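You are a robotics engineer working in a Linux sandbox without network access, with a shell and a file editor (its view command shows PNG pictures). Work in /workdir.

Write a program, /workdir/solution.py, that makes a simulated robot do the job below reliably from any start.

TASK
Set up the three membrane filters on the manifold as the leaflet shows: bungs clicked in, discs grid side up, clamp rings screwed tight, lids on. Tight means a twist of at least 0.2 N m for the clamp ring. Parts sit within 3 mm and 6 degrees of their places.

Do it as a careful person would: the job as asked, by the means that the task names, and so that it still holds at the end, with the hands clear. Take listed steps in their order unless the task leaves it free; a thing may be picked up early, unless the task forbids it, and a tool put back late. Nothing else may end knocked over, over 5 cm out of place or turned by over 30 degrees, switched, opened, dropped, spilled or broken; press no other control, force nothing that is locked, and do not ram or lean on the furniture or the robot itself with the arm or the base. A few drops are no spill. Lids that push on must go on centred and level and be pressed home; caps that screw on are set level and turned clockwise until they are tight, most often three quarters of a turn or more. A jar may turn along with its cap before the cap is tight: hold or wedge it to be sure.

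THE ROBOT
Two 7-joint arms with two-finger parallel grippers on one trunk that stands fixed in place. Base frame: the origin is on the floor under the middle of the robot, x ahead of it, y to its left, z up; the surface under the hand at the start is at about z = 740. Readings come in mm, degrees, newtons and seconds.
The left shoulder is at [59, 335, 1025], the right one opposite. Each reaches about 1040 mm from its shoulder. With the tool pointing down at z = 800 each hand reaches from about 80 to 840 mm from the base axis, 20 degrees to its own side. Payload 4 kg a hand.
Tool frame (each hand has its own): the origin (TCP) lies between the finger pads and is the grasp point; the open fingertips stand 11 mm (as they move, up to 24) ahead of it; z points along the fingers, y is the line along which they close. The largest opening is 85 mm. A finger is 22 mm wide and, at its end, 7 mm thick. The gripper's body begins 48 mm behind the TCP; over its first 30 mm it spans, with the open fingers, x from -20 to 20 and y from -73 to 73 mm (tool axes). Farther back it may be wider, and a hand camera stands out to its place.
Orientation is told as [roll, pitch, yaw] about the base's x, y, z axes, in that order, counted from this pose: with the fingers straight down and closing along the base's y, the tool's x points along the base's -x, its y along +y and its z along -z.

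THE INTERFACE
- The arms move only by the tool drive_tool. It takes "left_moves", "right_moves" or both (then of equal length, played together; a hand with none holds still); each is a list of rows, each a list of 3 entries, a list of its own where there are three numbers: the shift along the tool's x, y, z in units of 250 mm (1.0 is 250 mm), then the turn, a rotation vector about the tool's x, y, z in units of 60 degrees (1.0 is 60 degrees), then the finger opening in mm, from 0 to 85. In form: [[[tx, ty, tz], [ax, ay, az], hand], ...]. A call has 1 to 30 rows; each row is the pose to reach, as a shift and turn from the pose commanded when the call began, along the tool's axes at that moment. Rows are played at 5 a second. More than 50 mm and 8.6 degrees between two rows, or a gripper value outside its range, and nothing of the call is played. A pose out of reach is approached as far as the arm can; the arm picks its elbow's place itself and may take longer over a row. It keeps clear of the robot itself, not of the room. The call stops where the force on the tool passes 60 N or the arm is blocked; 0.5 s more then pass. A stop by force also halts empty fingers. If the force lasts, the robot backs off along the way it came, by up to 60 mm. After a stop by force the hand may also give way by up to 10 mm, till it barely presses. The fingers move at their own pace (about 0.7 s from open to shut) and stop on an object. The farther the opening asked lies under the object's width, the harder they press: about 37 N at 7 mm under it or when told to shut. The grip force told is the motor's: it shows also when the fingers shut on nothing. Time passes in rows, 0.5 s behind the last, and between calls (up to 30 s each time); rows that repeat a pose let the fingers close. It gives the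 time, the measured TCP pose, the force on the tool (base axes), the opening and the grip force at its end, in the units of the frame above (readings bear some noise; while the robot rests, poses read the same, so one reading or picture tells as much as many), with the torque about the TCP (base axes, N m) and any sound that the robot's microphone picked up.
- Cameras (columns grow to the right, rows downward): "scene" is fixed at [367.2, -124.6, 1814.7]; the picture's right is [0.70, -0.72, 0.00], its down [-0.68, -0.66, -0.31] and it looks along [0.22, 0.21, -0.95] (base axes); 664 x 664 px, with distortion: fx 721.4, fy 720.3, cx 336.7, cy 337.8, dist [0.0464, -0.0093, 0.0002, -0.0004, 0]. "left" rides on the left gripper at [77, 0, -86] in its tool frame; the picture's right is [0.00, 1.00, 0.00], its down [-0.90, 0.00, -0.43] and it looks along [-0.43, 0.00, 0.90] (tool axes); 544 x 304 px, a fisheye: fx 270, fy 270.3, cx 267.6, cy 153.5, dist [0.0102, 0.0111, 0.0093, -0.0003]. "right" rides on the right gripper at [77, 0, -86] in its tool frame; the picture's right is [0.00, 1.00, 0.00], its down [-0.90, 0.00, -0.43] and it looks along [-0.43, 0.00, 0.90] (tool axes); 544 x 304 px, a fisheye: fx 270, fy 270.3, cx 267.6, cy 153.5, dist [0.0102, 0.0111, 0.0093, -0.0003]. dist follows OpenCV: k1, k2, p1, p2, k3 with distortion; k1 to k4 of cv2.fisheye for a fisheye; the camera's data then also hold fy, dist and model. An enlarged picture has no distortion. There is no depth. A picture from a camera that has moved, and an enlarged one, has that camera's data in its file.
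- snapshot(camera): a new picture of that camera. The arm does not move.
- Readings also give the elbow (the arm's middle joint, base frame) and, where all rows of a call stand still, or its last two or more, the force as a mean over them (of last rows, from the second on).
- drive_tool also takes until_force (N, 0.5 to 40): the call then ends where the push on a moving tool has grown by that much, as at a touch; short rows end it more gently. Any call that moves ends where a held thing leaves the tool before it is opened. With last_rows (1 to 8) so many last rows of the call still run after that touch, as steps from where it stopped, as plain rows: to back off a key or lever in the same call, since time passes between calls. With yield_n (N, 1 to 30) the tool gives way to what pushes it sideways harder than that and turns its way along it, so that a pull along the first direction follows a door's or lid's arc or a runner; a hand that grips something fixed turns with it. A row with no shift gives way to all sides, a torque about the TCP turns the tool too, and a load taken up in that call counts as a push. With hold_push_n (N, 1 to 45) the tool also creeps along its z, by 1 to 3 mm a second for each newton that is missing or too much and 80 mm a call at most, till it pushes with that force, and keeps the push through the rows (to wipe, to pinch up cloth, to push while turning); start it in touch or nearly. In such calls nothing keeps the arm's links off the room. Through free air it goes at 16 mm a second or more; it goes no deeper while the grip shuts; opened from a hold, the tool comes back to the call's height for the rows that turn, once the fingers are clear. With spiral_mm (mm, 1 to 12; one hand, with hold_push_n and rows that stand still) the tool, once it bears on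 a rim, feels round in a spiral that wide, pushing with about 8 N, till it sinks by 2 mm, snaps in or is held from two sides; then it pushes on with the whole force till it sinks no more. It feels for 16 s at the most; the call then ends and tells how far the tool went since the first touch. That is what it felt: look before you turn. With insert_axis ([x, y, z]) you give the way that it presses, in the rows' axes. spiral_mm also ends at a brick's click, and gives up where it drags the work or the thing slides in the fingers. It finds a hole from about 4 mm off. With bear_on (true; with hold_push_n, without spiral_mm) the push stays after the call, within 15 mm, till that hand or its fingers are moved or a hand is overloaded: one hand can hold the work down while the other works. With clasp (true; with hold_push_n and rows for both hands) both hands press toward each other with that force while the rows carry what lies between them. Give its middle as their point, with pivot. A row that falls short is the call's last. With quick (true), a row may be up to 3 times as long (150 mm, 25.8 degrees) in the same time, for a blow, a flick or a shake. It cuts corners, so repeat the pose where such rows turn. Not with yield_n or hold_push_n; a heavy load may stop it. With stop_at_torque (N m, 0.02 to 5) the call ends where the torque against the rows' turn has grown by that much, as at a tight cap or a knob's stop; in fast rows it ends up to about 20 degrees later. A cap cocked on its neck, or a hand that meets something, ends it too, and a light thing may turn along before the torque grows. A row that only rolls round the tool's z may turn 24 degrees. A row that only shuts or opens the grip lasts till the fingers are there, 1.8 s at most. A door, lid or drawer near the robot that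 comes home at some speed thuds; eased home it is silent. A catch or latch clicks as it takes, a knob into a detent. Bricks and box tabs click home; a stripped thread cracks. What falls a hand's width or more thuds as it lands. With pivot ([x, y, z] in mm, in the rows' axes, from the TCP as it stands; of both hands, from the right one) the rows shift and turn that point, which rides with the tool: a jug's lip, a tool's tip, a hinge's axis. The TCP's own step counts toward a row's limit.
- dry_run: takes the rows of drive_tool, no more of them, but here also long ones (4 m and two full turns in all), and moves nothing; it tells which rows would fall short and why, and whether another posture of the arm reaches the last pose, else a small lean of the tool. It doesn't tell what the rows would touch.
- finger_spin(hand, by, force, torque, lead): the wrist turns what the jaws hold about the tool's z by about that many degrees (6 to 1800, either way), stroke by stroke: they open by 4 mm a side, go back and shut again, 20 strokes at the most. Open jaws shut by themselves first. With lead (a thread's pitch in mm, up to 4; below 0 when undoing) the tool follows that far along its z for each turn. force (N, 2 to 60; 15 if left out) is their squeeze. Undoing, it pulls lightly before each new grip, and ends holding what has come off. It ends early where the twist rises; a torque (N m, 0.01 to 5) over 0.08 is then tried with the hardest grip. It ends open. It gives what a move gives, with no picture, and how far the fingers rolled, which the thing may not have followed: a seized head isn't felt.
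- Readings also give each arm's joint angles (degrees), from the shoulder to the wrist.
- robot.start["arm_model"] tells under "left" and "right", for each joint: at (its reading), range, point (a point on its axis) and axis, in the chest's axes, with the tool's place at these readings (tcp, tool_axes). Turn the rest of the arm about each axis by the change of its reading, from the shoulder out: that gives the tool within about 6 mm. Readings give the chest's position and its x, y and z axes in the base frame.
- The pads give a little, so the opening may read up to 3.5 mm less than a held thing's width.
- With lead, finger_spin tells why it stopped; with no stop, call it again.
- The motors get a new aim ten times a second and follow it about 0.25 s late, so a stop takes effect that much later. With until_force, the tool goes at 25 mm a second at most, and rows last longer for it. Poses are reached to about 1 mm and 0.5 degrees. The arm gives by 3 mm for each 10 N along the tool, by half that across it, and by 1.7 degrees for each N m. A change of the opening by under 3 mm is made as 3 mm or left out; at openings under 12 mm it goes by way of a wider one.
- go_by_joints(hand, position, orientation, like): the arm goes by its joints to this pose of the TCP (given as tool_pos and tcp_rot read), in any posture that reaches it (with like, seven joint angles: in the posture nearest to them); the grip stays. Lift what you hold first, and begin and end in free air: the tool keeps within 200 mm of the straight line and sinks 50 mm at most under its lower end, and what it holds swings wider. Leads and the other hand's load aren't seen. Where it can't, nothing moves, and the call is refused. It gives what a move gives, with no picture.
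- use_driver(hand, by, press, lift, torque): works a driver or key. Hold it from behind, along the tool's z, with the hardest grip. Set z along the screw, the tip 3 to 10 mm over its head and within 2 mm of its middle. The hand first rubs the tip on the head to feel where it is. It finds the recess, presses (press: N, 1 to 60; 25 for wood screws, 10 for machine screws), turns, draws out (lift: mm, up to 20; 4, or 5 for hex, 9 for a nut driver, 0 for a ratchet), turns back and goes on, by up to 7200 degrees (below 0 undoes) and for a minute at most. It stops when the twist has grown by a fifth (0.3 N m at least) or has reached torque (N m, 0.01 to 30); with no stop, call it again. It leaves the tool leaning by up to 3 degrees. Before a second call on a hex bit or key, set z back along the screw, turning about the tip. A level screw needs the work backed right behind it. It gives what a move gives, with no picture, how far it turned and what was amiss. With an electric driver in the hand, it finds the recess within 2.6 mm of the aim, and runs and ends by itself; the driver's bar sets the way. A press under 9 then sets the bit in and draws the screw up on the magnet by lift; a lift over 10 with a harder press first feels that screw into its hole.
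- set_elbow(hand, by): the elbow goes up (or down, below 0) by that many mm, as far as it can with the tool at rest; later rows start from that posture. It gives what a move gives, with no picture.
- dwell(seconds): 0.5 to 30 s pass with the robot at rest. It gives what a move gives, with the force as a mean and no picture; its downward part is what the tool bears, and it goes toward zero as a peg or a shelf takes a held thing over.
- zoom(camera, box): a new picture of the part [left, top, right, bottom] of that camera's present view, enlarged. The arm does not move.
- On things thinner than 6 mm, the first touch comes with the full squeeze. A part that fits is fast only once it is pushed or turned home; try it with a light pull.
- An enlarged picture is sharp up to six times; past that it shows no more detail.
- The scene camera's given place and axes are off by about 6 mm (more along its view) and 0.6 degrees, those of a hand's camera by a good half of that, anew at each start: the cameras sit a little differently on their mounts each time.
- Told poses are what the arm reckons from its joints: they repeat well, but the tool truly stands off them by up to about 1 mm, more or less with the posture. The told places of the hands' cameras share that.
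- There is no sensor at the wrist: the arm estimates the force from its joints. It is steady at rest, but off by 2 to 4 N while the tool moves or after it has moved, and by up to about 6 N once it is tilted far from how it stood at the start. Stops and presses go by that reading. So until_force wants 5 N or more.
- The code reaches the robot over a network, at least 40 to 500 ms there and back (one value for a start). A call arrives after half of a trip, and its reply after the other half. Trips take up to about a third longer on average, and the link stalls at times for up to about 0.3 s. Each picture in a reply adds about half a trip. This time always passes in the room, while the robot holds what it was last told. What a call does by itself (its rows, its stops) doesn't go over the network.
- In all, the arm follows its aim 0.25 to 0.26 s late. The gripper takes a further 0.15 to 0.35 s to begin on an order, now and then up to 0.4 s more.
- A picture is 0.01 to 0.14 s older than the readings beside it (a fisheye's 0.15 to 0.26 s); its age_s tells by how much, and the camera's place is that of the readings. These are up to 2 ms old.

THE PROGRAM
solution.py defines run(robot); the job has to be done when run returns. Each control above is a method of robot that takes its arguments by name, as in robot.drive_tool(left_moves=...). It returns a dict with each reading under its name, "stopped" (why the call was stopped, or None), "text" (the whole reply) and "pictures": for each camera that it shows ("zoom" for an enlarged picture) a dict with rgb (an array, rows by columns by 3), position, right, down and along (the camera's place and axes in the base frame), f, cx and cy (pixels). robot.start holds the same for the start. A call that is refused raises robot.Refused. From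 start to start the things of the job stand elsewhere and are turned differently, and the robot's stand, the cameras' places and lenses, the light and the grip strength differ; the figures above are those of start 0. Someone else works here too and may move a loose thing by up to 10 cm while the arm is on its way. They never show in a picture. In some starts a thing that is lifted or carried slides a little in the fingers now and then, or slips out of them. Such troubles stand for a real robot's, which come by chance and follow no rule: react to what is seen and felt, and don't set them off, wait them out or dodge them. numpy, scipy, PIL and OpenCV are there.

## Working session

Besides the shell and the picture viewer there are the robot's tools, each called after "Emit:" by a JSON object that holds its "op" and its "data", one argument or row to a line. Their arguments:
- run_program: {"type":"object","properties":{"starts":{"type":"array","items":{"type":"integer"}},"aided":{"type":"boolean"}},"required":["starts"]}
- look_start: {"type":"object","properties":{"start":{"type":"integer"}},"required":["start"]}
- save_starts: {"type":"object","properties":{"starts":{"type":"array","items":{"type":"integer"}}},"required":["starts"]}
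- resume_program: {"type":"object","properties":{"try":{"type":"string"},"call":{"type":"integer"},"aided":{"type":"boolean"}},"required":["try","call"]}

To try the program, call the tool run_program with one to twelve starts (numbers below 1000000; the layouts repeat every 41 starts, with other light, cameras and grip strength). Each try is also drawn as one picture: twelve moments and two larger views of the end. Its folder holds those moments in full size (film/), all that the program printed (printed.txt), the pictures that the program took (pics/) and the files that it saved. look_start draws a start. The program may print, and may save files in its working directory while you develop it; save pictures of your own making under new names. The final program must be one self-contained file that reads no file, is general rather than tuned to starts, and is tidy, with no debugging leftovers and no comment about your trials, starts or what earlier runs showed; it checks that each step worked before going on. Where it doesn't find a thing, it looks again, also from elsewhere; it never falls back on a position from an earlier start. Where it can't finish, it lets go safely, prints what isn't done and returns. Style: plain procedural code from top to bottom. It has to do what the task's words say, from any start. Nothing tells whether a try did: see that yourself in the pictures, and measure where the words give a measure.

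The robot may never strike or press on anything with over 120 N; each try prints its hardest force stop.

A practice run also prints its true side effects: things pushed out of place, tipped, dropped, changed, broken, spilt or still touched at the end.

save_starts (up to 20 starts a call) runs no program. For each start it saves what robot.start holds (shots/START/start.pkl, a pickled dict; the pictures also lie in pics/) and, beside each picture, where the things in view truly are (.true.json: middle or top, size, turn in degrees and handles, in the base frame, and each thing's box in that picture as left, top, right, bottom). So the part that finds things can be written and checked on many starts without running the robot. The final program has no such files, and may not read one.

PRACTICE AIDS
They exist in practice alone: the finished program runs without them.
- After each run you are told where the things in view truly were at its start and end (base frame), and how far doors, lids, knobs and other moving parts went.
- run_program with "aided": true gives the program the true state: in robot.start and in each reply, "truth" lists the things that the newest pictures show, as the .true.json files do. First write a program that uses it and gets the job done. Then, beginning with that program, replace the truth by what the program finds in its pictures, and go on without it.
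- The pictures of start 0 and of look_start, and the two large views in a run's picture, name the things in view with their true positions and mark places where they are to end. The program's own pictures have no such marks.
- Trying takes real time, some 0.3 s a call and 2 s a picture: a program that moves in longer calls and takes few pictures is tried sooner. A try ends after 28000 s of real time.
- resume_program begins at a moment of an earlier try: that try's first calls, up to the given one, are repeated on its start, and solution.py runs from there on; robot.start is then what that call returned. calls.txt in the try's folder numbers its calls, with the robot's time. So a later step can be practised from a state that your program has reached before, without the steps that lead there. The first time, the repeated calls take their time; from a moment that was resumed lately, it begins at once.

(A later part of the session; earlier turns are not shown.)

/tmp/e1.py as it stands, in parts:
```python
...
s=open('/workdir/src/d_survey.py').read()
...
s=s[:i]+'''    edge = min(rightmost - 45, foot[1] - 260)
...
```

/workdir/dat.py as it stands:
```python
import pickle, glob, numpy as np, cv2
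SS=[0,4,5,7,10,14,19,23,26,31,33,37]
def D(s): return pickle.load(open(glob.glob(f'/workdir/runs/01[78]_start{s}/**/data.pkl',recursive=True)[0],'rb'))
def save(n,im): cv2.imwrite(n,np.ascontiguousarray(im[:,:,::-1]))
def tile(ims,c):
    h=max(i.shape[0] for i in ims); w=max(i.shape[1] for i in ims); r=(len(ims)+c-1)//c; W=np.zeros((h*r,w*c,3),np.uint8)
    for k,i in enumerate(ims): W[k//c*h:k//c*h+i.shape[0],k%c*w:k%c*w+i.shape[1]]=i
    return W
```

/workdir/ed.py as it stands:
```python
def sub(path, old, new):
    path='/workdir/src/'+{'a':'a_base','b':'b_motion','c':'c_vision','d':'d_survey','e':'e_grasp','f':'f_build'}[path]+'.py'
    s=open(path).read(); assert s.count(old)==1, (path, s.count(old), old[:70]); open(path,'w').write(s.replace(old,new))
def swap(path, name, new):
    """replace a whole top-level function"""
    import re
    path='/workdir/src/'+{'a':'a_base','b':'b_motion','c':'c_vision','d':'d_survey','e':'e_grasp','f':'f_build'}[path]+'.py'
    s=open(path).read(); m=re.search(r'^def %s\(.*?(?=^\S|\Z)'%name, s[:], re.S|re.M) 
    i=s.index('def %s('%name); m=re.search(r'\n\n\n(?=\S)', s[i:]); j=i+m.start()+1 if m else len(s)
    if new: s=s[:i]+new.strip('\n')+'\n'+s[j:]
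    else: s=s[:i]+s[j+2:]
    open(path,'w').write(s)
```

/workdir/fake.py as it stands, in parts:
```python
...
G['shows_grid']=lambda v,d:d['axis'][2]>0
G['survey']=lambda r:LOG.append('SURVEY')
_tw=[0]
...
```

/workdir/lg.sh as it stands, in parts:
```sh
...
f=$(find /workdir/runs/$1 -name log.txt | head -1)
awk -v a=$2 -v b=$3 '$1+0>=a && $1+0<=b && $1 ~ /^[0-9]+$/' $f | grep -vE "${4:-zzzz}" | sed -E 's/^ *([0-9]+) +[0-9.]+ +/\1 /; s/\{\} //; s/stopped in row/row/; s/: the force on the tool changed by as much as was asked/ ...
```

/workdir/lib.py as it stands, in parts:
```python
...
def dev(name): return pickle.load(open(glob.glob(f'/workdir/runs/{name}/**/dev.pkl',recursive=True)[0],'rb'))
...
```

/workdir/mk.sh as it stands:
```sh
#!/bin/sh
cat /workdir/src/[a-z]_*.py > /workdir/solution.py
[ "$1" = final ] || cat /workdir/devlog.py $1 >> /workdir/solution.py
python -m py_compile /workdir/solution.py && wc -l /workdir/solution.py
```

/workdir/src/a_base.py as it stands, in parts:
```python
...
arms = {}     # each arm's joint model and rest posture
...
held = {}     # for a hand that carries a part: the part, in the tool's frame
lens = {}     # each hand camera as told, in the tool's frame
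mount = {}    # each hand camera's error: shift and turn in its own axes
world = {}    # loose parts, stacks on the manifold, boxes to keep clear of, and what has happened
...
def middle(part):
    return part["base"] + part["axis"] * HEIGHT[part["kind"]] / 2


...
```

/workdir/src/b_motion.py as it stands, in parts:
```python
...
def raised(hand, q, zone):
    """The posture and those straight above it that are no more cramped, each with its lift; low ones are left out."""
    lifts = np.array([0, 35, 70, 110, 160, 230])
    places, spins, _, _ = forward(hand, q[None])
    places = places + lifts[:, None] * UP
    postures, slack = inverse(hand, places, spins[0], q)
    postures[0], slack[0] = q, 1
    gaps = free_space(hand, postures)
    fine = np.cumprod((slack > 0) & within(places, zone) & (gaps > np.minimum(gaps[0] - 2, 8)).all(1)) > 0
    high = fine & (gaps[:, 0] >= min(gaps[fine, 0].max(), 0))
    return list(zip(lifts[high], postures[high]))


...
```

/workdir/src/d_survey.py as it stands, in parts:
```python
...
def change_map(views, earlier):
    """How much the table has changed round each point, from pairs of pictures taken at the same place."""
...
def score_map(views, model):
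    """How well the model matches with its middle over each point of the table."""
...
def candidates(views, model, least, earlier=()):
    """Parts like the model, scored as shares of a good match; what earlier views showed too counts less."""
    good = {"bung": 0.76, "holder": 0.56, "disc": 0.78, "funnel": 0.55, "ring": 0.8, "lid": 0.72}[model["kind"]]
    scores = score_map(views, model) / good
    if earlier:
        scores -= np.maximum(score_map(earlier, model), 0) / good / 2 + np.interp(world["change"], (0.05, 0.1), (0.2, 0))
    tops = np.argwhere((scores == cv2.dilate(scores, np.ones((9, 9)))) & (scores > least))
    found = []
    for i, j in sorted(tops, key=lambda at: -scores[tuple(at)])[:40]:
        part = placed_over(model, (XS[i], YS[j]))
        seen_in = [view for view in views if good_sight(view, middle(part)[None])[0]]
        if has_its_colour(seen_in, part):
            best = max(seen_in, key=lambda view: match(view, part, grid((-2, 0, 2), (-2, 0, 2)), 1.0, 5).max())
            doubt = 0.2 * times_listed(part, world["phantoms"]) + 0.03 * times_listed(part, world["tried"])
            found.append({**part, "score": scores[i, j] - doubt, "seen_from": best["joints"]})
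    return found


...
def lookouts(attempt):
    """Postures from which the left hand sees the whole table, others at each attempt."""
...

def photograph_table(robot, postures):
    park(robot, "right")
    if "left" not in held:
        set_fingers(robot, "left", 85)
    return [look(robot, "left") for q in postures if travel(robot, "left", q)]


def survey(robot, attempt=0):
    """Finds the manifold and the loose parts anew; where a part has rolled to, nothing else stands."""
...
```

```bash
cd /workdir; cat > e3.py <<'E'
from ed import *
sub('d','''        scores -= np.maximum(score_map(earlier, model), 0) / good / 2 + np.interp(world["change"], (0.05, 0.1), (0.2, 0))
''','''        scores -= np.maximum(score_map(earlier, model), 0) / good / 2
        scores -= np.interp(world["change"], (0.05, 0.1), (0.2, 0))
''')
E
python3 e3.py; sed -i "s/G\['survey'\]=lambda r:/G['survey']=lambda r,a=0:/" fake.py; awk 'length>120 {print FILENAME": "FNR}' src/*.py; cat lib.py; cat devlog.py; cat exp.py; cat t25.py; ls /tmp/w*.pkl
```

```text
import glob
for f in sorted(glob.glob('/workdir/src/[a-z]_*.py')): exec(compile(open(f).read(),f,'exec'))
from dat import *
np.set_printoptions(suppress=True,linewidth=170,precision=2)
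mount.update(left=np.zeros(6),right=np.zeros(6))
def mkview(pic,tool,op=85,hand='left'):
    v=dict(pic); v.update(hand=hand,tool=tool,blocks=finger_blocks(op)); return v
def draw(v,part,col=(0,255,0),im=None):
    im=v['rgb'].copy() if im is None else im
    if part:
        for q in trace(v,part,1.5)[1]: cv2.circle(im,tuple(int(round(a*8)) for a in q),7,col,-1,cv2.LINE_AA,3)
    return im
SURV=[(400,320,0),(400,110,0),(400,-100,0),(450,-100,22),(450,110,22),(450,320,22),(600,320,30),(600,110,30),(600,-100,30)]
def sviews(d,hand='left',z=0): return [mkview(p[z],(np.array([x,y,1040.]),attitude(180,l)),hand=hand) for p,(x,y,l) in zip(d['survey'],SURV)]
def dev(name): return pickle.load(open(glob.glob(f'/workdir/runs/{name}/**/dev.pkl',recursive=True)[0],'rb'))
def getv(d,i):
    v,a,r,m=d['V'][i]; v=dict(v); v['rgb']=cv2.imdecode(v['jpg'],1); mount[v['hand']]=m; return v,a,r
def show(name,ids,cols=4,size=400,out='m1.png',guess=False):
    d=dev(name); ims=[]
    for i in ids:
        v,a,r=getv(d,i); im=draw(v,r)
        if guess or not r: im=draw(v,a[0],(255,0,255),im)
        im=cv2.resize(im,(size,size),interpolation=cv2.INTER_AREA); cv2.putText(im,f"#{i} {a[0]['kind']} {r['share'] if r else 0:.2f}",(3,14),0,0.5,(255,255,0),1); ims.append(im)
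    save(out,tile(ims,cols))


# ---- dev wrapper
import pickle, time, traceback
_L=open('log.txt','w'); _V=[]; _depth=[0]; _calls=[0]; _LIMIT=[3200]
def _f(x):
    if isinstance(x,dict) and 'kind' in x: return f"{x['kind']}@{_f(x['base'])}^{_f(np.round(np.degrees(np.arcsin(np.clip(x['axis'][:2],-1,1))),1))}{'v' if x['axis'][2]<0 else ''}"+(f" sh{x['share']:.2f}" if 'share' in x else '')+(f" sc{x['score']:.2f}" if 'score' in x else '')
    if isinstance(x,dict) and 'has' in x: return 'stack'+_f(x['place'])
    if isinstance(x,dict): return '{}'
    if isinstance(x,np.ndarray): return '['+' '.join(f'{a:.1f}' for a in x.ravel())+']' if x.size<8 else 'M'
    if isinstance(x,(list,tuple)): return '('+','.join(_f(a) for a in x)+')' if len(x)<9 else f'list{len(x)}'
    if isinstance(x,(float,np.floating)): return f'{x:.2f}'
    if isinstance(x,(str,int,bool,np.bool_,np.integer)) or x is None: return str(x)
    return ''
def _log(*a): _L.write(f"{_calls[0]:4d} {now.get('t',0):6.1f} "+' '*_depth[0]+' '.join(str(x) for x in a)+'\n'); _L.flush()
def _wrap(name,pre=True,post=None):
    g=globals()[name]
    def w(*a,**k):
        if pre: _log('>',name,*[_f(x) for x in a])
        _depth[0]+=1
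        try: r=g(*a,**k)
        finally: _depth[0]-=1
        _log('<',name,*([] if pre else [_f(x) for x in a]),'=',_f(r),*(post(a,r) if post else []))
        return r
    globals()[name]=w
def _keep(a,r):
    v=a[0]
    if 'jpg' not in v: v['jpg']=cv2.imencode('.jpg',v['rgb'],[1,93])[1]; v['id']=_calls[0]
    _V.append(({k:x for k,x in v.items() if isinstance(k,str) and k not in('rgb','smooth')},a[1:],r,mount[v['hand']].copy())); return ['#%d'%(len(_V)-1)]
def _parts(a,r): return ['\n      '+' | '.join(_f(p) for p in world['parts'])]
for _n in 'add_part fetch is_there pick_up reach_for deliver sits_right click_in screw_ring turn_ring hand_over put_back survey survey_room calibrate review hover feel_in wriggle_in'.split():
    if _n in globals(): _wrap(_n)
for _n in 'plan_grasp plan_screwing plan_handover feel_along step_aside measure_load close_on squeeze twist travel shows_grid find_manifold measure_stack'.split():
    if _n in globals(): _wrap(_n,False)
_wrap('locate',False,_keep); _wrap('find_parts',False,_parts); _wrap('solve_mount',False,lambda a,r:[np.round(mount[a[0]],2)])
_wrap('find_room',False,lambda a,r:[_f(b[0]) for b in world['room']+world['clutter']])
class _Robot:
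    def __init__(s,r): s.r=r; s.start=r.start; s.Refused=r.Refused
    def __getattr__(s,n):
        def call(**k):
            try: r=getattr(s.r,n)(**k)
            except s.Refused as e: _log('REFUSED',n,str(e)[:200]); raise
            _calls[0]+=1
            if r.get('t',0)>_LIMIT[0]: raise TimeoutError('dev limit')
            if n in('drive_tool','go_by_joints','dwell'):
                h=k.get('hand') or ('left' if 'left_moves' in k else 'right')
                ex=[l[:110] for l in r['text'].split('\n') if l.startswith('heard') or 'short' in l]
                _log('.',n[0],h[0],r[h+'_tool_pos'],r[h+'_tcp_rot'],'F',r[h+'_wrist_force'],'op',r[h+'_opening'],r[h+'_finger_force'],'q3',r[h+'_joint angles'][2],*ex,('TOUCH' if TOUCHED in r['stopped'] else 'STOP '+r['stopped'][:150]) if r['stopped'] else '')
            elif r.get('truth') and n=='zoom': _log('T',[(t['name'].split()[-1],t['centre'],t['tilt']) for t in r['truth']][:6])
            return r
        return call
_run=run
def _save(): pickle.dump(dict(V=_V,S=_S,world={k:x for k,x in world.items() if k!='first_views'},mount=mount,arms=arms,lens=lens),open('dev.pkl','wb'))
_S=[]
_fp=find_parts
def find_parts(views,earlier):
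    _S.append(([{k:x for k,x in v.items() if isinstance(k,str) and k!='smooth'} for v in views],mount['left'].copy(),[dict(s,has=list(s['has'])) for s in world['stacks']])); _fp(views,earlier)
def run(robot):
    try: _run(_Robot(robot))
    except Exception: _log(traceback.format_exc()); print(traceback.format_exc()[-400:])
    _save(); print('t',now['t'],'calls',_calls[0])

_LIMIT[0]=4500
_rng=np.random.default_rng(); _drops=[0]
def _drop(robot,hand):
    _drops[0]+=1; a=asked[hand]; _log('heard FORCED DROP',held[hand]['kind']); print('drop',held[hand]['kind'],end='; ')
    set_fingers(robot,hand,a+12); set_fingers(robot,hand,a)
_pu=pick_up
def pick_up(robot,part,stack):
    r=_pu(robot,part,stack)
    if r and holds(r[0]) and _drops[0]<4 and not r[1] and _rng.random()<(0.4 if part['kind']=='disc' else 0.16): _drop(robot,r[0])
    return r
from lib import *
import sys,time
cases=[c for c in pickle.load(open('bench.pkl','rb')) if (c['k']-1)%3==0]
d=dev('039_start310')
for k in (4,7): cases.append(dict(name='039_310',k=k,S=d['S'][k],ref=d['S'][1],truth=make_part('disc',[646,305,748])))
d=dev('039_start301')
for k in range(2,len(d['S'])):
    if (k-1)%3==0 and k in (4,10): cases.append(dict(name='039_301',k=k,S=d['S'][k],ref=d['S'][1],truth=make_part('bung',[368,440,744]) if k==4 else make_part('disc',[546,325,742])))
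print(len(cases))
for c in cases[int(sys.argv[1])::2]:
    T=c['truth']; kind=T['kind']; views,m,st=c['S']; mount['left']=m
    views,first=([dict(v,joints=0) for v in vs] for vs in (views,c['ref'][0]))
    world.update(parts=[],phantoms=[],dropped={kind},stacks=st); held.clear()
    for v in views: cover_stacks(v)
    ch=change_map(views,first)
    for earlier in (first,[]):
        found=[]
        for model in ways_to_rest(kind,FALLEN[kind],20): found+=candidates(views,model,0.28,earlier)
        found.sort(key=lambda p:-p['score']); keep=[]
        for p in found:
            if all(apart(middle(p),middle(q))>25 for q in keep) and all(apart(middle(p),s['place'])>28 for s in st): keep.append(p)
        def chg(p): return ch[int(round((middle(p)[0]-190)/3)),int(round((middle(p)[1]+350)/3))]
        print(c['name'],c['k'],kind,'half' if earlier else 'none',' '.join(f"{'*' if apart(middle(p),middle(T))<16 else ''}{p['score']:.2f}/{chg(p)*100:.0f}" for p in keep[:16]),flush=True)
/tmp/w0.pkl
/tmp/w10.pkl
/tmp/w14.pkl
/tmp/w19.pkl
/tmp/w23.pkl
/tmp/w26.pkl
/tmp/w31.pkl
/tmp/w33.pkl
/tmp/w37.pkl
/tmp/w4.pkl
/tmp/w5.pkl
/tmp/w7.pkl
```

```bash
cd /workdir; cat > t26.py <<'E'
from lib import *
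import sys,time
# full offline run of survey() on saved views
name=sys.argv[1]; d=dev(name)
arms.update(d['arms']); lens.update(d['lens'])
W=d['world']
print(len(d['S']), [ [s['has'][-1] for s in S[2]] for S in d['S']])
for k in map(int,sys.argv[3:]):
    views,m,st=d['S'][k]; mount['left']=m
    views=[dict(v) for v in views]; first=[dict(v) for v in d['S'][1][0]]
    for v in views+first: v.pop('covered',None)
    world.update(W); world.update(parts=[],phantoms=[],tried=[],dropped={sys.argv[2]},stacks=[dict(s) for s in st],first_views=first,change=change_map([],[])); held.clear()
    import lib
    lib.__dict__['photograph_table']=lambda r,p:(print('postures',len(p)),views)[1]
    t=time.time(); survey(None,(k-2)%3 if 0 else 0)
    print(k,round(time.time()-t),[(p['kind'],middle(p).round().tolist(),round(p['score'],2)) for p in world['parts'] if p['kind']==sys.argv[2]],flush=True)
print([len(lookouts(a)) for a in range(3)])
E
(python3 fake.py 0 26 > o0 2>&1 &) ; timeout 550 python3 t26.py 039_start310 disc 4 7; cat o0
```

```text
24 [['socket', 'socket', 'socket'], ['socket', 'socket', 'socket'], ['bung', 'bung', 'socket'], ['holder', 'holder', 'holder'], ['disc', 'holder', 'holder'], ['disc', 'disc', 'holder'], ['disc', 'disc', 'holder'], ['disc', 'disc', 'holder'], ['disc', 'disc', 'holder'], ['disc', 'disc', 'holder'], ['disc', 'disc', 'holder'], ['funnel', 'funnel', 'holder'], ['lid', 'lid', 'holder'], ['lid', 'lid', 'holder'], ['lid', 'lid', 'holder'], ['lid', 'lid', 'holder'], ['lid', 'lid', 'holder'], ['lid', 'lid', 'holder'], ['lid', 'lid', 'holder'], ['lid', 'lid', 'holder'], ['lid', 'lid', 'holder'], ['lid', 'lid', 'holder'], ['lid', 'lid', 'holder'], ['lid', 'lid', 'holder']]
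postures 9
4 33 [('disc', [484.0, 310.0, 750.0], np.float64(1.08)), ('disc', [523.0, 301.0, 750.0], np.float64(0.41))]
postures 9
7 33 [('disc', [646.0, 304.0, 750.0], np.float64(0.38))]
[9, 9, 9]
0 b:L12 b:L24 b:L-28 h:L-28 h:L-28 h:L35 d:L12 d:L24 d:L-28 f:L12 f:R24 f:R24 r:L24 screw=1 r:R24 via1(1s) screw=1 r:R24 screw=1 l:L12 l:R24 l:L35 [] legs 118 t 799 cpu 11 []
26 b:L0 b:L-14 b:L-14 h:L0 h:L0 h:L-14 d:L0 d:L-14 d:L-28 f:R0 f:R0 f:R-14 r:L0 screw=1 r:L0 screw=1 r:L0 screw=1 l:L0 l:L0 l:L-14 [] legs 97 t 726 cpu 8 []
```

```bash
cd /workdir; rm -rf src_040; cp -r src src_040; ./mk.sh final; awk 'length>120' solution.py | wc -l; grep -n -i -E "pickle|open\(|debug|trial|start [0-9]|earlier run|print\(" solution.py; python3 -m pyflakes solution.py 2>&1 | head; python3 - <<'E'
import random
random.seed()
out=[];res=set()
while len(out)<12:
    n=random.randrange(10000,999999)
    if n%41 not in res: res.add(n%41); out.append(n)
print(out,[n%41 for n in out])
E
```

```text
1697 /workdir/solution.py
0
1695:        print("Stopped by a refused move:", refusal)
1697:    print("Not done: " + "; ".join(still_to_do()) if still_to_do() else "All three filters are set up.")
python3.13: No module named pyflakes
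[210757, 856519, 819442, 723103, 473843, 650286, 315325, 617099, 326066, 888889, 436296, 295007] [17, 29, 16, 27, 6, 26, 35, 8, 34, 9, 15, 12]
```

Emit:
{"op": "run_program", "data": {
  "starts": [210757,856519,819442,723103,473843,650286,315325,617099,326066,888889,436296,295007]
}}

```text
start 210757: the program ran to its end; ended at 1342 s after 874 calls; force stops 0; side effects: none; picture: runs/040_start210757/film.png
truly, at the start (base frame, mm): filter manifold middle [545.0, 75.0, 774.0], turned -87.0 degrees; filter holder middle [285.0, 391.0, 769.0], turned 75.0 degrees; membrane disc middle [284.0, 288.0, 758.0], turned -91.0 degrees; filter funnel middle [266.0, -97.0, 772.0], turned 175.0 degrees; funnel lid middle [429.0, 179.0, 754.0], turned -132.0 degrees; filter holder middle [423.0, 372.0, 774.0], turned -90.0 degrees; membrane disc middle [356.0, 287.0, 758.0], turned -91.0 degrees; filter funnel middle [439.0, -166.0, 772.0], turned -126.0 degrees; funnel lid middle [432.0, 50.0, 754.0], turned 6.0 degrees; filter holder middle [458.0, 464.0, 769.0], turned -99.0 degrees; membrane disc middle [428.0, 285.0, 758.0], turned -91.0 degrees; filter funnel middle [350.0, -154.0, 772.0], turned 87.0 degrees; funnel lid middle [368.0, 6.0, 754.0], turned -92.0 degrees; rubber bung middle [355.0, 451.0, 753.0], turned -27.0 degrees; clamp ring middle [262.0, -204.0, 750.0], turned -7.0 degrees; rubber bung middle [285.0, 144.0, 753.0], turned -124.0 degrees
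truly, at the end (base frame, mm): filter manifold middle [545.0, 75.0, 774.0], turned -87.0 degrees; filter holder middle [549.0, -19.0, 825.0], turned 9.0 degrees; filter funnel middle [550.0, -20.0, 886.0], turned 107.0 degrees; funnel lid middle [541.0, 171.0, 925.0], turned -90.0 degrees; filter holder middle [541.0, 170.0, 825.0], turned -156.0 degrees; filter funnel middle [541.0, 170.0, 886.0], turned -5.0 degrees; funnel lid middle [546.0, 76.0, 925.0], turned 36.0 degrees; filter holder middle [545.0, 75.0, 825.0], turned -155.0 degrees; filter funnel middle [545.0, 75.0, 886.0], turned -40.0 degrees; funnel lid middle [550.0, -20.0, 925.0], turned -77.0 degrees; rubber bung middle [549.0, -20.0, 807.0], turned 17.0 degrees; clamp ring middle [549.0, -19.0, 852.0], turned -177.0 degrees; rubber bung middle [545.0, 75.0, 807.0], turned -115.0 degrees; clamp ring middle [541.0, 170.0, 852.0], turned 10.0 degrees; rubber bung middle [541.0, 170.0, 807.0], turned -121.0 degrees; clamp ring middle [545.0, 75.0, 852.0], turned 130.0 degrees
All three filters are set up.

start 856519: the program ran to its end; ended at 1574 s after 941 calls; force stops 0; side effects: none; picture: runs/040_start856519/film.png
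truly, at the start (base frame, mm): filter manifold middle [508.0, 170.0, 774.0], turned -77.0 degrees; filter holder middle [286.0, 551.0, 769.0], turned 149.0 degrees; membrane disc middle [275.0, 388.0, 758.0], turned -83.0 degrees; filter funnel middle [365.0, -137.0, 772.0], turned -33.0 degrees; funnel lid middle [366.0, 39.0, 754.0], turned 2.0 degrees; filter holder middle [529.0, 539.0, 769.0], turned 6.0 degrees; membrane disc middle [346.0, 396.0, 758.0], turned -83.0 degrees; filter funnel middle [334.0, -58.0, 772.0], turned 111.0 degrees; funnel lid middle [368.0, 127.0, 754.0], turned 131.0 degrees; filter holder middle [387.0, 537.0, 769.0], turned 64.0 degrees; membrane disc middle [418.0, 405.0, 758.0], turned -83.0 degrees; filter funnel middle [595.0, -121.0, 772.0], turned 149.0 degrees; funnel lid middle [265.0, -137.0, 754.0], turned 112.0 degrees; rubber bung middle [340.0, 243.0, 753.0], turned -24.0 degrees; clamp ring middle [294.0, 32.0, 750.0], turned -85.0 degrees; rubber bung middle [325.0, 318.0, 753.0], turned 96.0 degrees
truly, at the end (base frame, mm): filter manifold middle [508.0, 170.0, 774.0], turned -77.0 degrees; filter holder middle [508.0, 170.0, 825.0], turned 111.0 degrees; membrane disc middle [530.0, 77.0, 853.0], turned 101.0 degrees; filter funnel middle [530.0, 77.0, 886.0], turned 166.0 degrees; funnel lid middle [509.0, 170.0, 925.0], turned 32.0 degrees; filter holder middle [530.0, 77.0, 825.0], turned -100.0 degrees; filter funnel middle [485.0, 262.0, 886.0], turned -124.0 degrees; funnel lid middle [486.0, 262.0, 925.0], turned 146.0 degrees; filter holder middle [486.0, 262.0, 825.0], turned 92.0 degrees; filter funnel middle [508.0, 170.0, 886.0], turned -158.0 degrees; funnel lid middle [530.0, 77.0, 925.0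], turned 142.0 degrees; rubber bung middle [486.0, 262.0, 807.0], turned -24.0 degrees; clamp ring middle [530.0, 77.0, 852.0], turned 150.0 degrees; rubber bung middle [508.0, 170.0, 807.0], turned 79.0 degrees; clamp ring middle [508.0, 170.0, 852.0], turned -18.0 degrees; rubber bung middle [530.0, 77.0, 807.0], turned 169.0 degrees
All three filters are set up.

start 819442: the program ran to its end; ended at 1935 s after 1090 calls; force stops 0; side effects: none; picture: runs/040_start819442/film.png
truly, at the start (base frame, mm): filter manifold middle [618.0, 100.0, 774.0], turned -90.0 degrees; filter holder middle [391.0, 437.0, 769.0], turned 29.0 degrees; membrane disc middle [346.0, 265.0, 758.0], turned -89.0 degrees; filter funnel middle [417.0, -173.0, 772.0], turned -97.0 degrees; funnel lid middle [352.0, 118.0, 754.0], turned -98.0 degrees; filter holder middle [561.0, 452.0, 769.0], turned 114.0 degrees; membrane disc middle [418.0, 267.0, 758.0], turned -89.0 degrees; filter funnel middle [680.0, -267.0, 772.0], turned 136.0 degrees; funnel lid middle [437.0, 95.0, 754.0], turned -81.0 degrees; filter holder middle [664.0, 366.0, 769.0], turned -93.0 degrees; membrane disc middle [490.0, 268.0, 758.0], turned -89.0 degrees; filter funnel middle [604.0, -125.0, 772.0], turned 25.0 degrees; funnel lid middle [520.0, -2.0, 754.0], turned -88.0 degrees; rubber bung middle [354.0, 191.0, 753.0], turned -52.0 degrees; clamp ring middle [374.0, -91.0, 750.0], turned 88.0 degrees; rubber bung middle [473.0, 185.0, 753.0], turned -79.0 degrees
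truly, at the end (base frame, mm): filter manifold middle [618.0, 100.0, 774.0], turned -90.0 degrees; filter holder middle [618.0, 5.0, 825.0], turned -82.0 degrees; filter funnel middle [619.0, 101.0, 886.0], turned -147.0 degrees; funnel lid middle [618.0, 5.0, 925.0], turned -109.0 degrees; filter holder middle [618.0, 101.0, 825.0], turned 52.0 degrees; filter funnel middle [618.0, 5.0, 886.0], turned -150.0 degrees; funnel lid middle [618.0, 195.0, 925.0], turned -71.0 degrees; filter holder middle [618.0, 195.0, 825.0], turned -154.0 degrees; membrane disc middle [618.0, 195.0, 853.0], turned -130.0 degrees; filter funnel middle [618.0, 195.0, 886.0], turned -66.0 degrees; funnel lid middle [619.0, 100.0, 925.0], turned 3.0 degrees; rubber bung middle [618.0, 100.0, 807.0], turned -21.0 degrees; clamp ring middle [618.0, 101.0, 852.0], turned 58.0 degrees; rubber bung middle [618.0, 195.0, 807.0], turned -78.0 degrees; clamp ring middle [618.0, 195.0, 852.0], turned 148.0 degrees; rubber bung middle [618.0, 5.0, 807.0], turned -117.0 degrees
All three filters are set up.

start 723103: the program ran to its end; ended at 1385 s after 863 calls; force stops 0; side effects: none; picture: runs/040_start723103/film.png
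truly, at the start (base frame, mm): filter manifold middle [532.0, 170.0, 774.0], turned 81.0 degrees; filter holder middle [568.0, 447.0, 769.0], turned -61.0 degrees; membrane disc middle [304.0, 403.0, 758.0], turned -98.0 degrees; filter funnel middle [273.0, -57.0, 772.0], turned 130.0 degrees; funnel lid middle [238.0, 219.0, 754.0], turned 116.0 degrees; filter holder middle [374.0, 165.0, 769.0], turned 42.0 degrees; membrane disc middle [375.0, 393.0, 758.0], turned -98.0 degrees; filter funnel middle [388.0, -29.0, 772.0], turned -113.0 degrees; funnel lid middle [330.0, 310.0, 754.0], turned 151.0 degrees; filter holder middle [388.0, 562.0, 769.0], turned 111.0 degrees; membrane disc middle [447.0, 382.0, 758.0], turned -98.0 degrees; filter funnel middle [409.0, 70.0, 772.0], turned -140.0 degrees; funnel lid middle [349.0, -137.0, 754.0], turned -60.0 degrees; rubber bung middle [255.0, 326.0, 753.0], turned -96.0 degrees; clamp ring middle [270.0, 23.0, 750.0], turned -95.0 degrees; rubber bung middle [337.0, 93.0, 753.0], turned 87.0 degrees
truly, at the end (base frame, mm): filter manifold middle [532.0, 170.0, 774.0], turned 81.0 degrees; filter holder middle [546.0, 263.0, 825.0], turned -157.0 degrees; filter funnel middle [518.0, 76.0, 886.0], turned -6.0 degrees; funnel lid middle [532.0, 169.0, 925.0], turned -170.0 degrees; filter holder middle [532.0, 169.0, 825.0], turned 153.0 degrees; filter funnel middle [532.0, 169.0, 886.0], turned 165.0 degrees; funnel lid middle [547.0, 264.0, 925.0], turned 136.0 degrees; filter holder middle [518.0, 75.0, 825.0], turned 101.0 degrees; membrane disc middle [546.0, 264.0, 853.0], turned 166.0 degrees; filter funnel middle [546.0, 264.0, 886.0], turned 84.0 degrees; funnel lid middle [519.0, 76.0, 925.0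], turned -90.0 degrees; rubber bung middle [518.0, 76.0, 807.0], turned -82.0 degrees; clamp ring middle [518.0, 75.0, 852.0], turned -165.0 degrees; clamp ring middle [532.0, 169.0, 852.0], turned 120.0 degrees; rubber bung middle [546.0, 264.0, 807.0], turned -169.0 degrees; clamp ring middle [546.0, 263.0, 852.0], turned -104.0 degrees
All three filters are set up.

start 473843: the program ran to its end; ended at 1484 s after 870 calls; force stops 0; side effects: none; picture: runs/040_start473843/film.png
truly, at the start (base frame, mm): filter manifold middle [581.0, 128.0, 774.0], turned -86.0 degrees; filter holder middle [603.0, 477.0, 769.0], turned -20.0 degrees; membrane disc middle [329.0, 312.0, 758.0], turned -90.0 degrees; filter funnel middle [320.0, -175.0, 772.0], turned -98.0 degrees; funnel lid middle [307.0, 137.0, 754.0], turned -12.0 degrees; filter holder middle [467.0, 488.0, 769.0], turned 65.0 degrees; membrane disc middle [401.0, 312.0, 758.0], turned -90.0 degrees; filter funnel middle [604.0, -128.0, 772.0], turned -8.0 degrees; funnel lid middle [456.0, -25.0, 754.0], turned -67.0 degrees; filter holder middle [651.0, 390.0, 769.0], turned -17.0 degrees; membrane disc middle [473.0, 312.0, 758.0], turned -90.0 degrees; filter funnel middle [528.0, -104.0, 772.0], turned 91.0 degrees; funnel lid middle [444.0, 160.0, 754.0], turned 129.0 degrees; rubber bung middle [325.0, 235.0, 753.0], turned 120.0 degrees; clamp ring middle [323.0, -76.0, 750.0], turned -57.0 degrees; rubber bung middle [335.0, 484.0, 753.0], turned -78.0 degrees
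truly, at the end (base frame, mm): filter manifold middle [581.0, 128.0, 774.0], turned -86.0 degrees; filter holder middle [581.0, 128.0, 825.0], turned -55.0 degrees; filter funnel middle [589.0, 33.0, 886.0], turned 104.0 degrees; funnel lid middle [588.0, 32.0, 925.0], turned 3.0 degrees; filter holder middle [588.0, 33.0, 825.0], turned 25.0 degrees; filter funnel middle [581.0, 127.0, 886.0], turned 158.0 degrees; funnel lid middle [582.0, 127.0, 925.0], turned -37.0 degrees; filter holder middle [574.0, 222.0, 825.0], turned -82.0 degrees; membrane disc middle [573.0, 222.0, 853.0], turned -163.0 degrees; filter funnel middle [574.0, 223.0, 886.0], turned 17.0 degrees; funnel lid middle [574.0, 223.0, 925.0], turned 158.0 degrees; rubber bung middle [581.0, 128.0, 807.0], turned 119.0 degrees; clamp ring middle [588.0, 33.0, 852.0], turned -82.0 degrees; rubber bung middle [588.0, 33.0, 807.0], turned -50.0 degrees; clamp ring middle [581.0, 128.0, 852.0], turned -175.0 degrees; rubber bung middle [574.0, 223.0, 807.0], turned -49.0 degrees
All three filters are set up.

start 650286: the program ran to its end; ended at 1769 s after 1019 calls; force stops 0; side effects: none; picture: runs/040_start650286/film.png
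truly, at the start (base frame, mm): filter manifold middle [483.0, 70.0, 774.0], turned 89.0 degrees; filter holder middle [242.0, 403.0, 769.0], turned 68.0 degrees; membrane disc middle [265.0, 285.0, 758.0], turned -84.0 degrees; filter funnel middle [266.0, -213.0, 772.0], turned 152.0 degrees; funnel lid middle [295.0, 199.0, 754.0], turned -129.0 degrees; filter holder middle [543.0, 382.0, 769.0], turned 20.0 degrees; membrane disc middle [337.0, 293.0, 758.0], turned -84.0 degrees; filter funnel middle [574.0, -150.0, 772.0], turned -34.0 degrees; funnel lid middle [339.0, 119.0, 754.0], turned -170.0 degrees; filter holder middle [576.0, 54.0, 769.0], turned -85.0 degrees; membrane disc middle [408.0, 300.0, 758.0], turned -84.0 degrees; filter funnel middle [527.0, -235.0, 772.0], turned -137.0 degrees; funnel lid middle [362.0, 43.0, 754.0], turned -54.0 degrees; rubber bung middle [416.0, 446.0, 753.0], turned 37.0 degrees; clamp ring middle [272.0, -118.0, 750.0], turned -89.0 degrees; rubber bung middle [480.0, 286.0, 753.0], turned 179.0 degrees
truly, at the end (base frame, mm): filter manifold middle [483.0, 70.0, 774.0], turned 89.0 degrees; filter holder middle [481.0, -25.0, 825.0], turned -53.0 degrees; filter funnel middle [481.0, -25.0, 886.0], turned 176.0 degrees; funnel lid middle [482.0, -25.0, 925.0], turned -99.0 degrees; filter holder middle [483.0, 70.0, 825.0], turned 98.0 degrees; membrane disc middle [483.0, 70.0, 853.0], turned -172.0 degrees; filter funnel middle [484.0, 165.0, 886.0], turned -31.0 degrees; funnel lid middle [484.0, 165.0, 925.0], turned -155.0 degrees; filter holder middle [484.0, 165.0, 825.0], turned -132.0 degrees; membrane disc middle [484.0, 165.0, 853.0], turned -158.0 degrees; filter funnel middle [484.0, 70.0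, 886.0], turned -92.0 degrees; funnel lid middle [483.0, 70.0, 925.0], turned -24.0 degrees; rubber bung middle [483.0, 70.0, 807.0], turned 52.0 degrees; clamp ring middle [481.0, -25.0, 852.0], turned -135.0 degrees; rubber bung middle [485.0, 165.0, 807.0], turned -151.0 degrees; clamp ring middle [484.0, 165.0, 852.0], turned 53.0 degrees
All three filters are set up.

start 315325: the program ran to its end; ended at 1565 s after 949 calls; force stops 0; side effects: none; picture: runs/040_start315325/film.png
truly, at the start (base frame, mm): filter manifold middle [586.0, 90.0, 774.0], turned -84.0 degrees; filter holder middle [527.0, 445.0, 769.0], turned 84.0 degrees; membrane disc middle [332.0, 274.0, 758.0], turned -81.0 degrees; filter funnel middle [308.0, -169.0, 772.0], turned -45.0 degrees; funnel lid middle [318.0, 188.0, 754.0], turned 179.0 degrees; filter holder middle [621.0, 325.0, 769.0], turned 30.0 degrees; membrane disc middle [403.0, 285.0, 758.0], turned -81.0 degrees; filter funnel middle [401.0, -210.0, 772.0], turned -90.0 degrees; funnel lid middle [334.0, 110.0, 754.0], turned -120.0 degrees; filter holder middle [632.0, 415.0, 769.0], turned 167.0 degrees; membrane disc middle [475.0, 295.0, 758.0], turned -81.0 degrees; filter funnel middle [564.0, -139.0, 772.0], turned -95.0 degrees; funnel lid middle [432.0, 14.0, 754.0], turned 106.0 degrees; rubber bung middle [303.0, 463.0, 753.0], turned 130.0 degrees; clamp ring middle [299.0, -63.0, 750.0], turned -85.0 degrees; rubber bung middle [458.0, 210.0, 753.0], turned 125.0 degrees
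truly, at the end (base frame, mm): filter manifold middle [586.0, 90.0, 774.0], turned -84.0 degrees; filter holder middle [595.0, -5.0, 825.0], turned -93.0 degrees; filter funnel middle [596.0, -5.0, 886.0], turned -100.0 degrees; funnel lid middle [596.0, -5.0, 925.0], turned -179.0 degrees; filter holder middle [576.0, 184.0, 825.0], turned -51.0 degrees; filter funnel middle [586.0, 89.0, 886.0], turned 45.0 degrees; funnel lid middle [587.0, 89.0, 925.0], turned -105.0 degrees; filter holder middle [586.0, 89.0, 825.0], turned 61.0 degrees; membrane disc middle [596.0, -5.0, 853.0], turned 134.0 degrees; filter funnel middle [577.0, 184.0, 886.0], turned 37.0 degrees; funnel lid middle [577.0, 183.0, 925.0], turned 136.0 degrees; rubber bung middle [595.0, -5.0, 807.0], turned 97.0 degrees; clamp ring middle [595.0, -5.0, 852.0], turned -171.0 degrees; rubber bung middle [577.0, 184.0, 807.0], turned 125.0 degrees; clamp ring middle [586.0, 89.0, 852.0], turned 12.0 degrees; rubber bung middle [586.0, 90.0, 807.0], turned -94.0 degrees
All three filters are set up.

start 617099: the program ran to its end; ended at 1489 s after 926 calls; force stops 1, the hardest at 60 N; side effects: none; picture: runs/040_start617099/film.png
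truly, at the start (base frame, mm): filter manifold middle [532.0, 211.0, 774.0], turned -85.0 degrees; filter holder middle [530.0, 565.0, 769.0], turned 79.0 degrees; membrane disc middle [270.0, 400.0, 758.0], turned -97.0 degrees; filter funnel middle [263.0, 15.0, 772.0], turned -127.0 degrees; funnel lid middle [253.0, 215.0, 754.0], turned 178.0 degrees; filter holder middle [408.0, 197.0, 769.0], turned 88.0 degrees; membrane disc middle [342.0, 392.0, 758.0], turned -97.0 degrees; filter funnel middle [268.0, -94.0, 772.0], turned 7.0 degrees; funnel lid middle [325.0, 214.0, 754.0], turned 54.0 degrees; filter holder middle [541.0, 476.0, 769.0], turned -89.0 degrees; membrane disc middle [413.0, 383.0, 758.0], turned -97.0 degrees; filter funnel middle [461.0, -42.0, 772.0], turned -131.0 degrees; funnel lid middle [357.0, 302.0, 754.0], turned -149.0 degrees; rubber bung middle [400.0, 544.0, 753.0], turned -164.0 degrees; clamp ring middle [360.0, 95.0, 750.0], turned 136.0 degrees; rubber bung middle [283.0, 99.0, 753.0], turned 74.0 degrees
truly, at the end (base frame, mm): filter manifold middle [532.0, 211.0, 774.0], turned -85.0 degrees; filter holder middle [540.0, 116.0, 825.0], turned 58.0 degrees; membrane disc middle [540.0, 116.0, 853.0], turned 153.0 degrees; filter funnel middle [541.0, 117.0, 886.0], turned 76.0 degrees; funnel lid middle [541.0, 116.0, 925.0], turned 166.0 degrees; filter holder middle [524.0, 305.0, 825.0], turned 50.0 degrees; membrane disc middle [532.0, 211.0, 853.0], turned -58.0 degrees; filter funnel middle [532.0, 211.0, 886.0], turned -39.0 degrees; funnel lid middle [533.0, 210.0, 925.0], turned 69.0 degrees; filter holder middle [532.0, 211.0, 825.0], turned -173.0 degrees; filter funnel middle [525.0, 305.0, 886.0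], turned -165.0 degrees; funnel lid middle [526.0, 305.0, 925.0], turned -134.0 degrees; rubber bung middle [540.0, 116.0, 807.0], turned -151.0 degrees; clamp ring middle [524.0, 305.0, 852.0], turned 98.0 degrees; rubber bung middle [532.0, 211.0, 807.0], turned 118.0 degrees; clamp ring middle [540.0, 116.0, 852.0], turned 95.0 degrees
All three filters are set up.

start 326066: the program ran to its end; ended at 1473 s after 875 calls; force stops 0; side effects: none; picture: runs/040_start326066/film.png
truly, at the start (base frame, mm): filter manifold middle [541.0, 100.0, 774.0], turned -95.0 degrees; filter holder middle [245.0, 440.0, 769.0], turned -177.0 degrees; membrane disc middle [250.0, 283.0, 758.0], turned -90.0 degrees; filter funnel middle [293.0, 32.0, 772.0], turned 73.0 degrees; funnel lid middle [427.0, 122.0, 754.0], turned -77.0 degrees; filter holder middle [420.0, 444.0, 769.0], turned 110.0 degrees; membrane disc middle [322.0, 283.0, 758.0], turned -90.0 degrees; filter funnel middle [469.0, -146.0, 772.0], turned -26.0 degrees; funnel lid middle [606.0, -145.0, 754.0], turned -1.0 degrees; filter holder middle [555.0, 419.0, 769.0], turned -39.0 degrees; membrane disc middle [394.0, 284.0, 758.0], turned -90.0 degrees; filter funnel middle [431.0, -62.0, 772.0], turned -21.0 degrees; funnel lid middle [416.0, 30.0, 754.0], turned -66.0 degrees; rubber bung middle [324.0, 210.0, 753.0], turned -111.0 degrees; clamp ring middle [271.0, -105.0, 750.0], turned 13.0 degrees; rubber bung middle [289.0, 124.0, 753.0], turned -88.0 degrees
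truly, at the end (base frame, mm): filter manifold middle [541.0, 100.0, 774.0], turned -95.0 degrees; filter holder middle [534.0, 6.0, 825.0], turned 8.0 degrees; membrane disc middle [534.0, 6.0, 853.0], turned 138.0 degrees; filter funnel middle [534.0, 6.0, 886.0], turned 97.0 degrees; funnel lid middle [550.0, 195.0, 925.0], turned -31.0 degrees; filter holder middle [541.0, 101.0, 825.0], turned 65.0 degrees; filter funnel middle [541.0, 101.0, 886.0], turned -144.0 degrees; funnel lid middle [534.0, 6.0, 925.0], turned 14.0 degrees; filter holder middle [549.0, 195.0, 825.0], turned -121.0 degrees; filter funnel middle [550.0, 196.0, 886.0], turned -55.0 degrees; funnel lid middle [541.0, 100.0, 925.0], turned -55.0 degrees; rubber bung middle [541.0, 100.0, 807.0], turned -113.0 degrees; clamp ring middle [541.0, 101.0, 852.0], turned -32.0 degrees; rubber bung middle [534.0, 6.0, 807.0], turned -126.0 degrees; clamp ring middle [549.0, 195.0, 852.0], turned -93.0 degrees; rubber bung middle [549.0, 195.0, 807.0], turned 14.0 degrees
All three filters are set up.

start 888889: the program ran to its end; ended at 1478 s after 909 calls; force stops 0; side effects: none; picture: runs/040_start888889/film.png
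truly, at the start (base frame, mm): filter manifold middle [548.0, 147.0, 774.0], turned 96.0 degrees; filter holder middle [251.0, 361.0, 774.0], turned -90.0 degrees; membrane disc middle [266.0, 281.0, 758.0], turned -87.0 degrees; filter funnel middle [271.0, -77.0, 772.0], turned -56.0 degrees; funnel lid middle [345.0, 204.0, 754.0], turned 110.0 degrees; filter holder middle [333.0, 467.0, 769.0], turned 13.0 degrees; membrane disc middle [338.0, 285.0, 758.0], turned -87.0 degrees; filter funnel middle [242.0, -161.0, 772.0], turned -162.0 degrees; funnel lid middle [291.0, 120.0, 754.0], turned -58.0 degrees; filter holder middle [521.0, 381.0, 769.0], turned -104.0 degrees; membrane disc middle [410.0, 289.0, 758.0], turned -87.0 degrees; filter funnel middle [541.0, -206.0, 772.0], turned -31.0 degrees; funnel lid middle [443.0, 72.0, 754.0], turned -83.0 degrees; rubber bung middle [391.0, -36.0, 753.0], turned 127.0 degrees; clamp ring middle [340.0, -216.0, 750.0], turned 77.0 degrees; rubber bung middle [430.0, 222.0, 753.0], turned -27.0 degrees
truly, at the end (base frame, mm): filter manifold middle [548.0, 147.0, 774.0], turned 96.0 degrees; filter holder middle [548.0, 147.0, 825.0], turned -141.0 degrees; filter funnel middle [538.0, 242.0, 886.0], turned 65.0 degrees; funnel lid middle [548.0, 146.0, 925.0], turned 111.0 degrees; filter holder middle [558.0, 53.0, 825.0], turned -73.0 degrees; filter funnel middle [558.0, 54.0, 886.0], turned -104.0 degrees; funnel lid middle [559.0, 54.0, 925.0], turned -88.0 degrees; filter funnel middle [548.0, 147.0, 886.0], turned 18.0 degrees; funnel lid middle [539.0, 241.0, 925.0], turned -48.0 degrees; rubber bung middle [558.0, 53.0, 807.0], turned 110.0 degrees; clamp ring middle [558.0, 53.0, 852.0],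 turned 65.0 degrees; rubber bung middle [538.0, 242.0, 807.0], turned -27.0 degrees; clamp ring middle [548.0, 147.0, 852.0], turned -173.0 degrees; rubber bung middle [548.0, 147.0, 807.0], turned -163.0 degrees; clamp ring middle [538.0, 242.0, 852.0], turned 66.0 degrees; flow valve middle [317.0, -380.0, 762.0], turned -90.0 degrees
All three filters are set up.

start 436296: the program ran to its end; ended at 1683 s after 862 calls; force stops 0; side effects: none; picture: runs/040_start436296/film.png
truly, at the start (base frame, mm): filter manifold middle [521.0, 65.0, 774.0], turned -96.0 degrees; filter holder middle [283.0, 439.0, 769.0], turned 179.0 degrees; membrane disc middle [319.0, 287.0, 758.0], turned -94.0 degrees; filter funnel middle [580.0, -180.0, 772.0], turned -12.0 degrees; funnel lid middle [268.0, 86.0, 754.0], turned -72.0 degrees; filter holder middle [377.0, 366.0, 774.0], turned -93.0 degrees; membrane disc middle [391.0, 282.0, 758.0], turned -94.0 degrees; filter funnel middle [390.0, -169.0, 772.0], turned 173.0 degrees; funnel lid middle [379.0, 129.0, 754.0], turned -66.0 degrees; filter holder middle [313.0, 211.0, 769.0], turned 0.0 degrees; membrane disc middle [462.0, 277.0, 758.0], turned -94.0 degrees; filter funnel middle [487.0, -177.0, 772.0], turned -65.0 degrees; funnel lid middle [379.0, 39.0, 754.0], turned -9.0 degrees; rubber bung middle [394.0, 207.0, 753.0], turned 67.0 degrees; clamp ring middle [273.0, -205.0, 750.0], turned 38.0 degrees; rubber bung middle [447.0, 453.0, 753.0], turned -91.0 degrees
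truly, at the end (base frame, mm): filter manifold middle [521.0, 65.0, 774.0], turned -96.0 degrees; filter holder middle [511.0, -30.0, 825.0], turned -15.0 degrees; filter funnel middle [521.0, 64.0, 886.0], turned 91.0 degrees; funnel lid middle [512.0, -29.0, 925.0], turned -102.0 degrees; filter holder middle [521.0, 64.0, 825.0], turned 175.0 degrees; filter funnel middle [512.0, -29.0, 886.0], turned 66.0 degrees; funnel lid middle [530.0, 159.0, 925.0], turned -50.0 degrees; filter holder middle [530.0, 159.0, 825.0], turned -54.0 degrees; membrane disc middle [530.0, 159.0, 853.0], turned -179.0 degrees; filter funnel middle [529.0, 159.0, 886.0], turned -145.0 degrees; funnel lid middle [522.0, 64.0, 925.0], turned 6.0 degrees; rubber bung middle [530.0, 159.0, 807.0], turned 66.0 degrees; clamp ring middle [511.0, -30.0, 852.0], turned -156.0 degrees; rubber bung middle [521.0, 65.0, 807.0], turned -61.0 degrees; clamp ring middle [521.0, 64.0, 852.0], turned 27.0 degrees; rubber bung middle [511.0, -30.0, 807.0], turned 21.0 degrees
All three filters are set up.

start 295007: the program ran to its end; ended at 1531 s after 923 calls; force stops 0; side effects: none; picture: runs/040_start295007/film.png
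truly, at the start (base frame, mm): filter manifold middle [583.0, 166.0, 774.0], turned -95.0 degrees; filter holder middle [306.0, 250.0, 769.0], turned -54.0 degrees; membrane disc middle [323.0, 340.0, 758.0], turned -90.0 degrees; filter funnel middle [608.0, -138.0, 772.0], turned 21.0 degrees; funnel lid middle [315.0, 165.0, 754.0], turned -114.0 degrees; filter holder middle [370.0, 509.0, 769.0], turned -161.0 degrees; membrane disc middle [395.0, 340.0, 758.0], turned -90.0 degrees; filter funnel middle [432.0, 60.0, 772.0], turned 118.0 degrees; funnel lid middle [399.0, 212.0, 754.0], turned -145.0 degrees; filter holder middle [562.0, 404.0, 769.0], turned -33.0 degrees; membrane disc middle [467.0, 340.0, 758.0], turned -90.0 degrees; filter funnel middle [335.0, -108.0, 772.0], turned -77.0 degrees; funnel lid middle [423.0, -166.0, 754.0], turned 82.0 degrees; rubber bung middle [472.0, 504.0, 753.0], turned 111.0 degrees; clamp ring middle [322.0, -30.0, 750.0], turned -90.0 degrees; rubber bung middle [481.0, 155.0, 753.0], turned 0.0 degrees
truly, at the end (base frame, mm): filter manifold middle [583.0, 166.0, 774.0], turned -95.0 degrees; filter holder middle [583.0, 166.0, 825.0], turned -99.0 degrees; filter funnel middle [583.0, 166.0, 886.0], turned -154.0 degrees; funnel lid middle [583.0, 165.0, 925.0], turned -144.0 degrees; filter holder middle [575.0, 72.0, 825.0], turned 118.0 degrees; filter funnel middle [591.0, 260.0, 886.0], turned -47.0 degrees; funnel lid middle [591.0, 260.0, 925.0], turned -127.0 degrees; filter holder middle [591.0, 261.0, 825.0], turned -77.0 degrees; membrane disc middle [591.0, 261.0, 853.0], turned -115.0 degrees; filter funnel middle [575.0, 72.0, 886.0], turned 61.0 degrees; funnel lid middle [576.0, 72.0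, 925.0], turned 52.0 degrees; rubber bung middle [575.0, 71.0, 807.0], turned 120.0 degrees; clamp ring middle [575.0, 72.0, 852.0], turned -141.0 degrees; rubber bung middle [583.0, 166.0, 807.0], turned -2.0 degrees; clamp ring middle [583.0, 166.0, 852.0], turned -149.0 degrees; rubber bung middle [591.0, 261.0, 807.0], turned -108.0 degrees
All three filters are set up.
```

```bash
cd /workdir; ls runs/040_start617099 runs/040_start617099/film; head -c 1500 runs/040_start617099/calls.txt; echo; for d in runs/040_*; do echo "$d $(grep -c . $d/calls.txt) $(cat $d/printed.txt | tr '\n' ' ' | cut -c1-200)"; done; cut -d' ' -f3- runs/040_*/calls.txt | sed 's/[-0-9.]\+/N/g' | sort | uniq -c | sort -rn | head -30
```

```text
runs/040_start617099:
calls.txt
film
film.png
pics
printed.txt
solution.py

runs/040_start617099/film:
00_0s.png
01_61s.png
02_114s.png
03_166s.png
04_249s.png
05_346s.png
06_549s.png
07_751s.png
08_925s.png
09_1086s.png
10_1340s.png
11_1489s.png
1 1.4 s drive_tool
2 3.4 s drive_tool
3 11.2 s go_by_joints
4 20.6 s go_by_joints
5 20.8 s snapshot
6 23.3 s go_by_joints
7 23.5 s snapshot
8 25.8 s go_by_joints
9 26.0 s snapshot
10 27.9 s go_by_joints
11 28.1 s snapshot
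12 30.5 s go_by_joints
13 30.7 s snapshot
14 33.9 s go_by_joints
15 34.1 s snapshot
16 35.7 s go_by_joints
17 35.8 s snapshot
18 38.9 s go_by_joints
19 39.1 s snapshot
20 41.4 s go_by_joints
21 41.5 s snapshot
22 60.8 s go_by_joints
23 63.1 s go_by_joints
24 66.5 s go_by_joints
25 70.0 s go_by_joints
26 70.9 s drive_tool
27 71.1 s zoom
28 74.5 s go_by_joints
29 75.3 s drive_tool
30 75.5 s zoom
31 78.7 s go_by_joints
32 79.6 s drive_tool
33 80.4 s drive_tool
34 80.6 s zoom
35 83.2 s go_by_joints
36 84.0 s drive_tool
37 84.2 s zoom
38 89.5 s go_by_joints
39 90.4 s drive_tool
40 91.3 s drive_tool
41 91.5 s zoom
42 96.6 s go_by_joints
43 97.5 s drive_tool
44 98.4 s drive_tool
45 98.6 s zoom
46 101.1 s go_by_joints
47 101.9 s drive_tool
48 102.1 s zoom
49 105.1 s go_by_joints
50 107.7 s go_by_joints
51 110.5 s go_by_joints
52 113.2 s go_by_joints
53 114.2 s drive_tool
54 114.3 s zoom
55 118.4 s go_by_joints
56 119.2 s drive_tool
57 120.1 s drive_tool
58 120.2 s zoom
59 121.8 s drive_tool
60 131.1 s go_by_joints
61 132.0 s drive_tool
62 132.9 s drive_tool
63 133.1 s zoom
64 135.6 s go_by_joints
65 136.5 s drive_tool
66 136.8 s zoom
67 140.8 s go_by_joints
68 141.6 s drive_tool
69 141.8 s zoom
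70 146.6 s go_by_joints
71 147.4 s drive_tool
72 148.4 s drive_tool
73 1
runs/040_start210757 874 All three filters are set up. 
runs/040_start295007 923 All three filters are set up. 
runs/040_start315325 949 All three filters are set up. 
runs/040_start326066 875 All three filters are set up. 
runs/040_start436296 862 All three filters are set up. 
runs/040_start473843 870 All three filters are set up. 
runs/040_start617099 926 All three filters are set up. 
runs/040_start650286 1019 All three filters are set up. 
runs/040_start723103 863 All three filters are set up. 
runs/040_start819442 1090 All three filters are set up. 
runs/040_start856519 941 All three filters are set up. 
runs/040_start888889 909 All three filters are set up. 
   7138 s drive_tool
   2157 s go_by_joints
   1455 s zoom
    351 s snapshot
```

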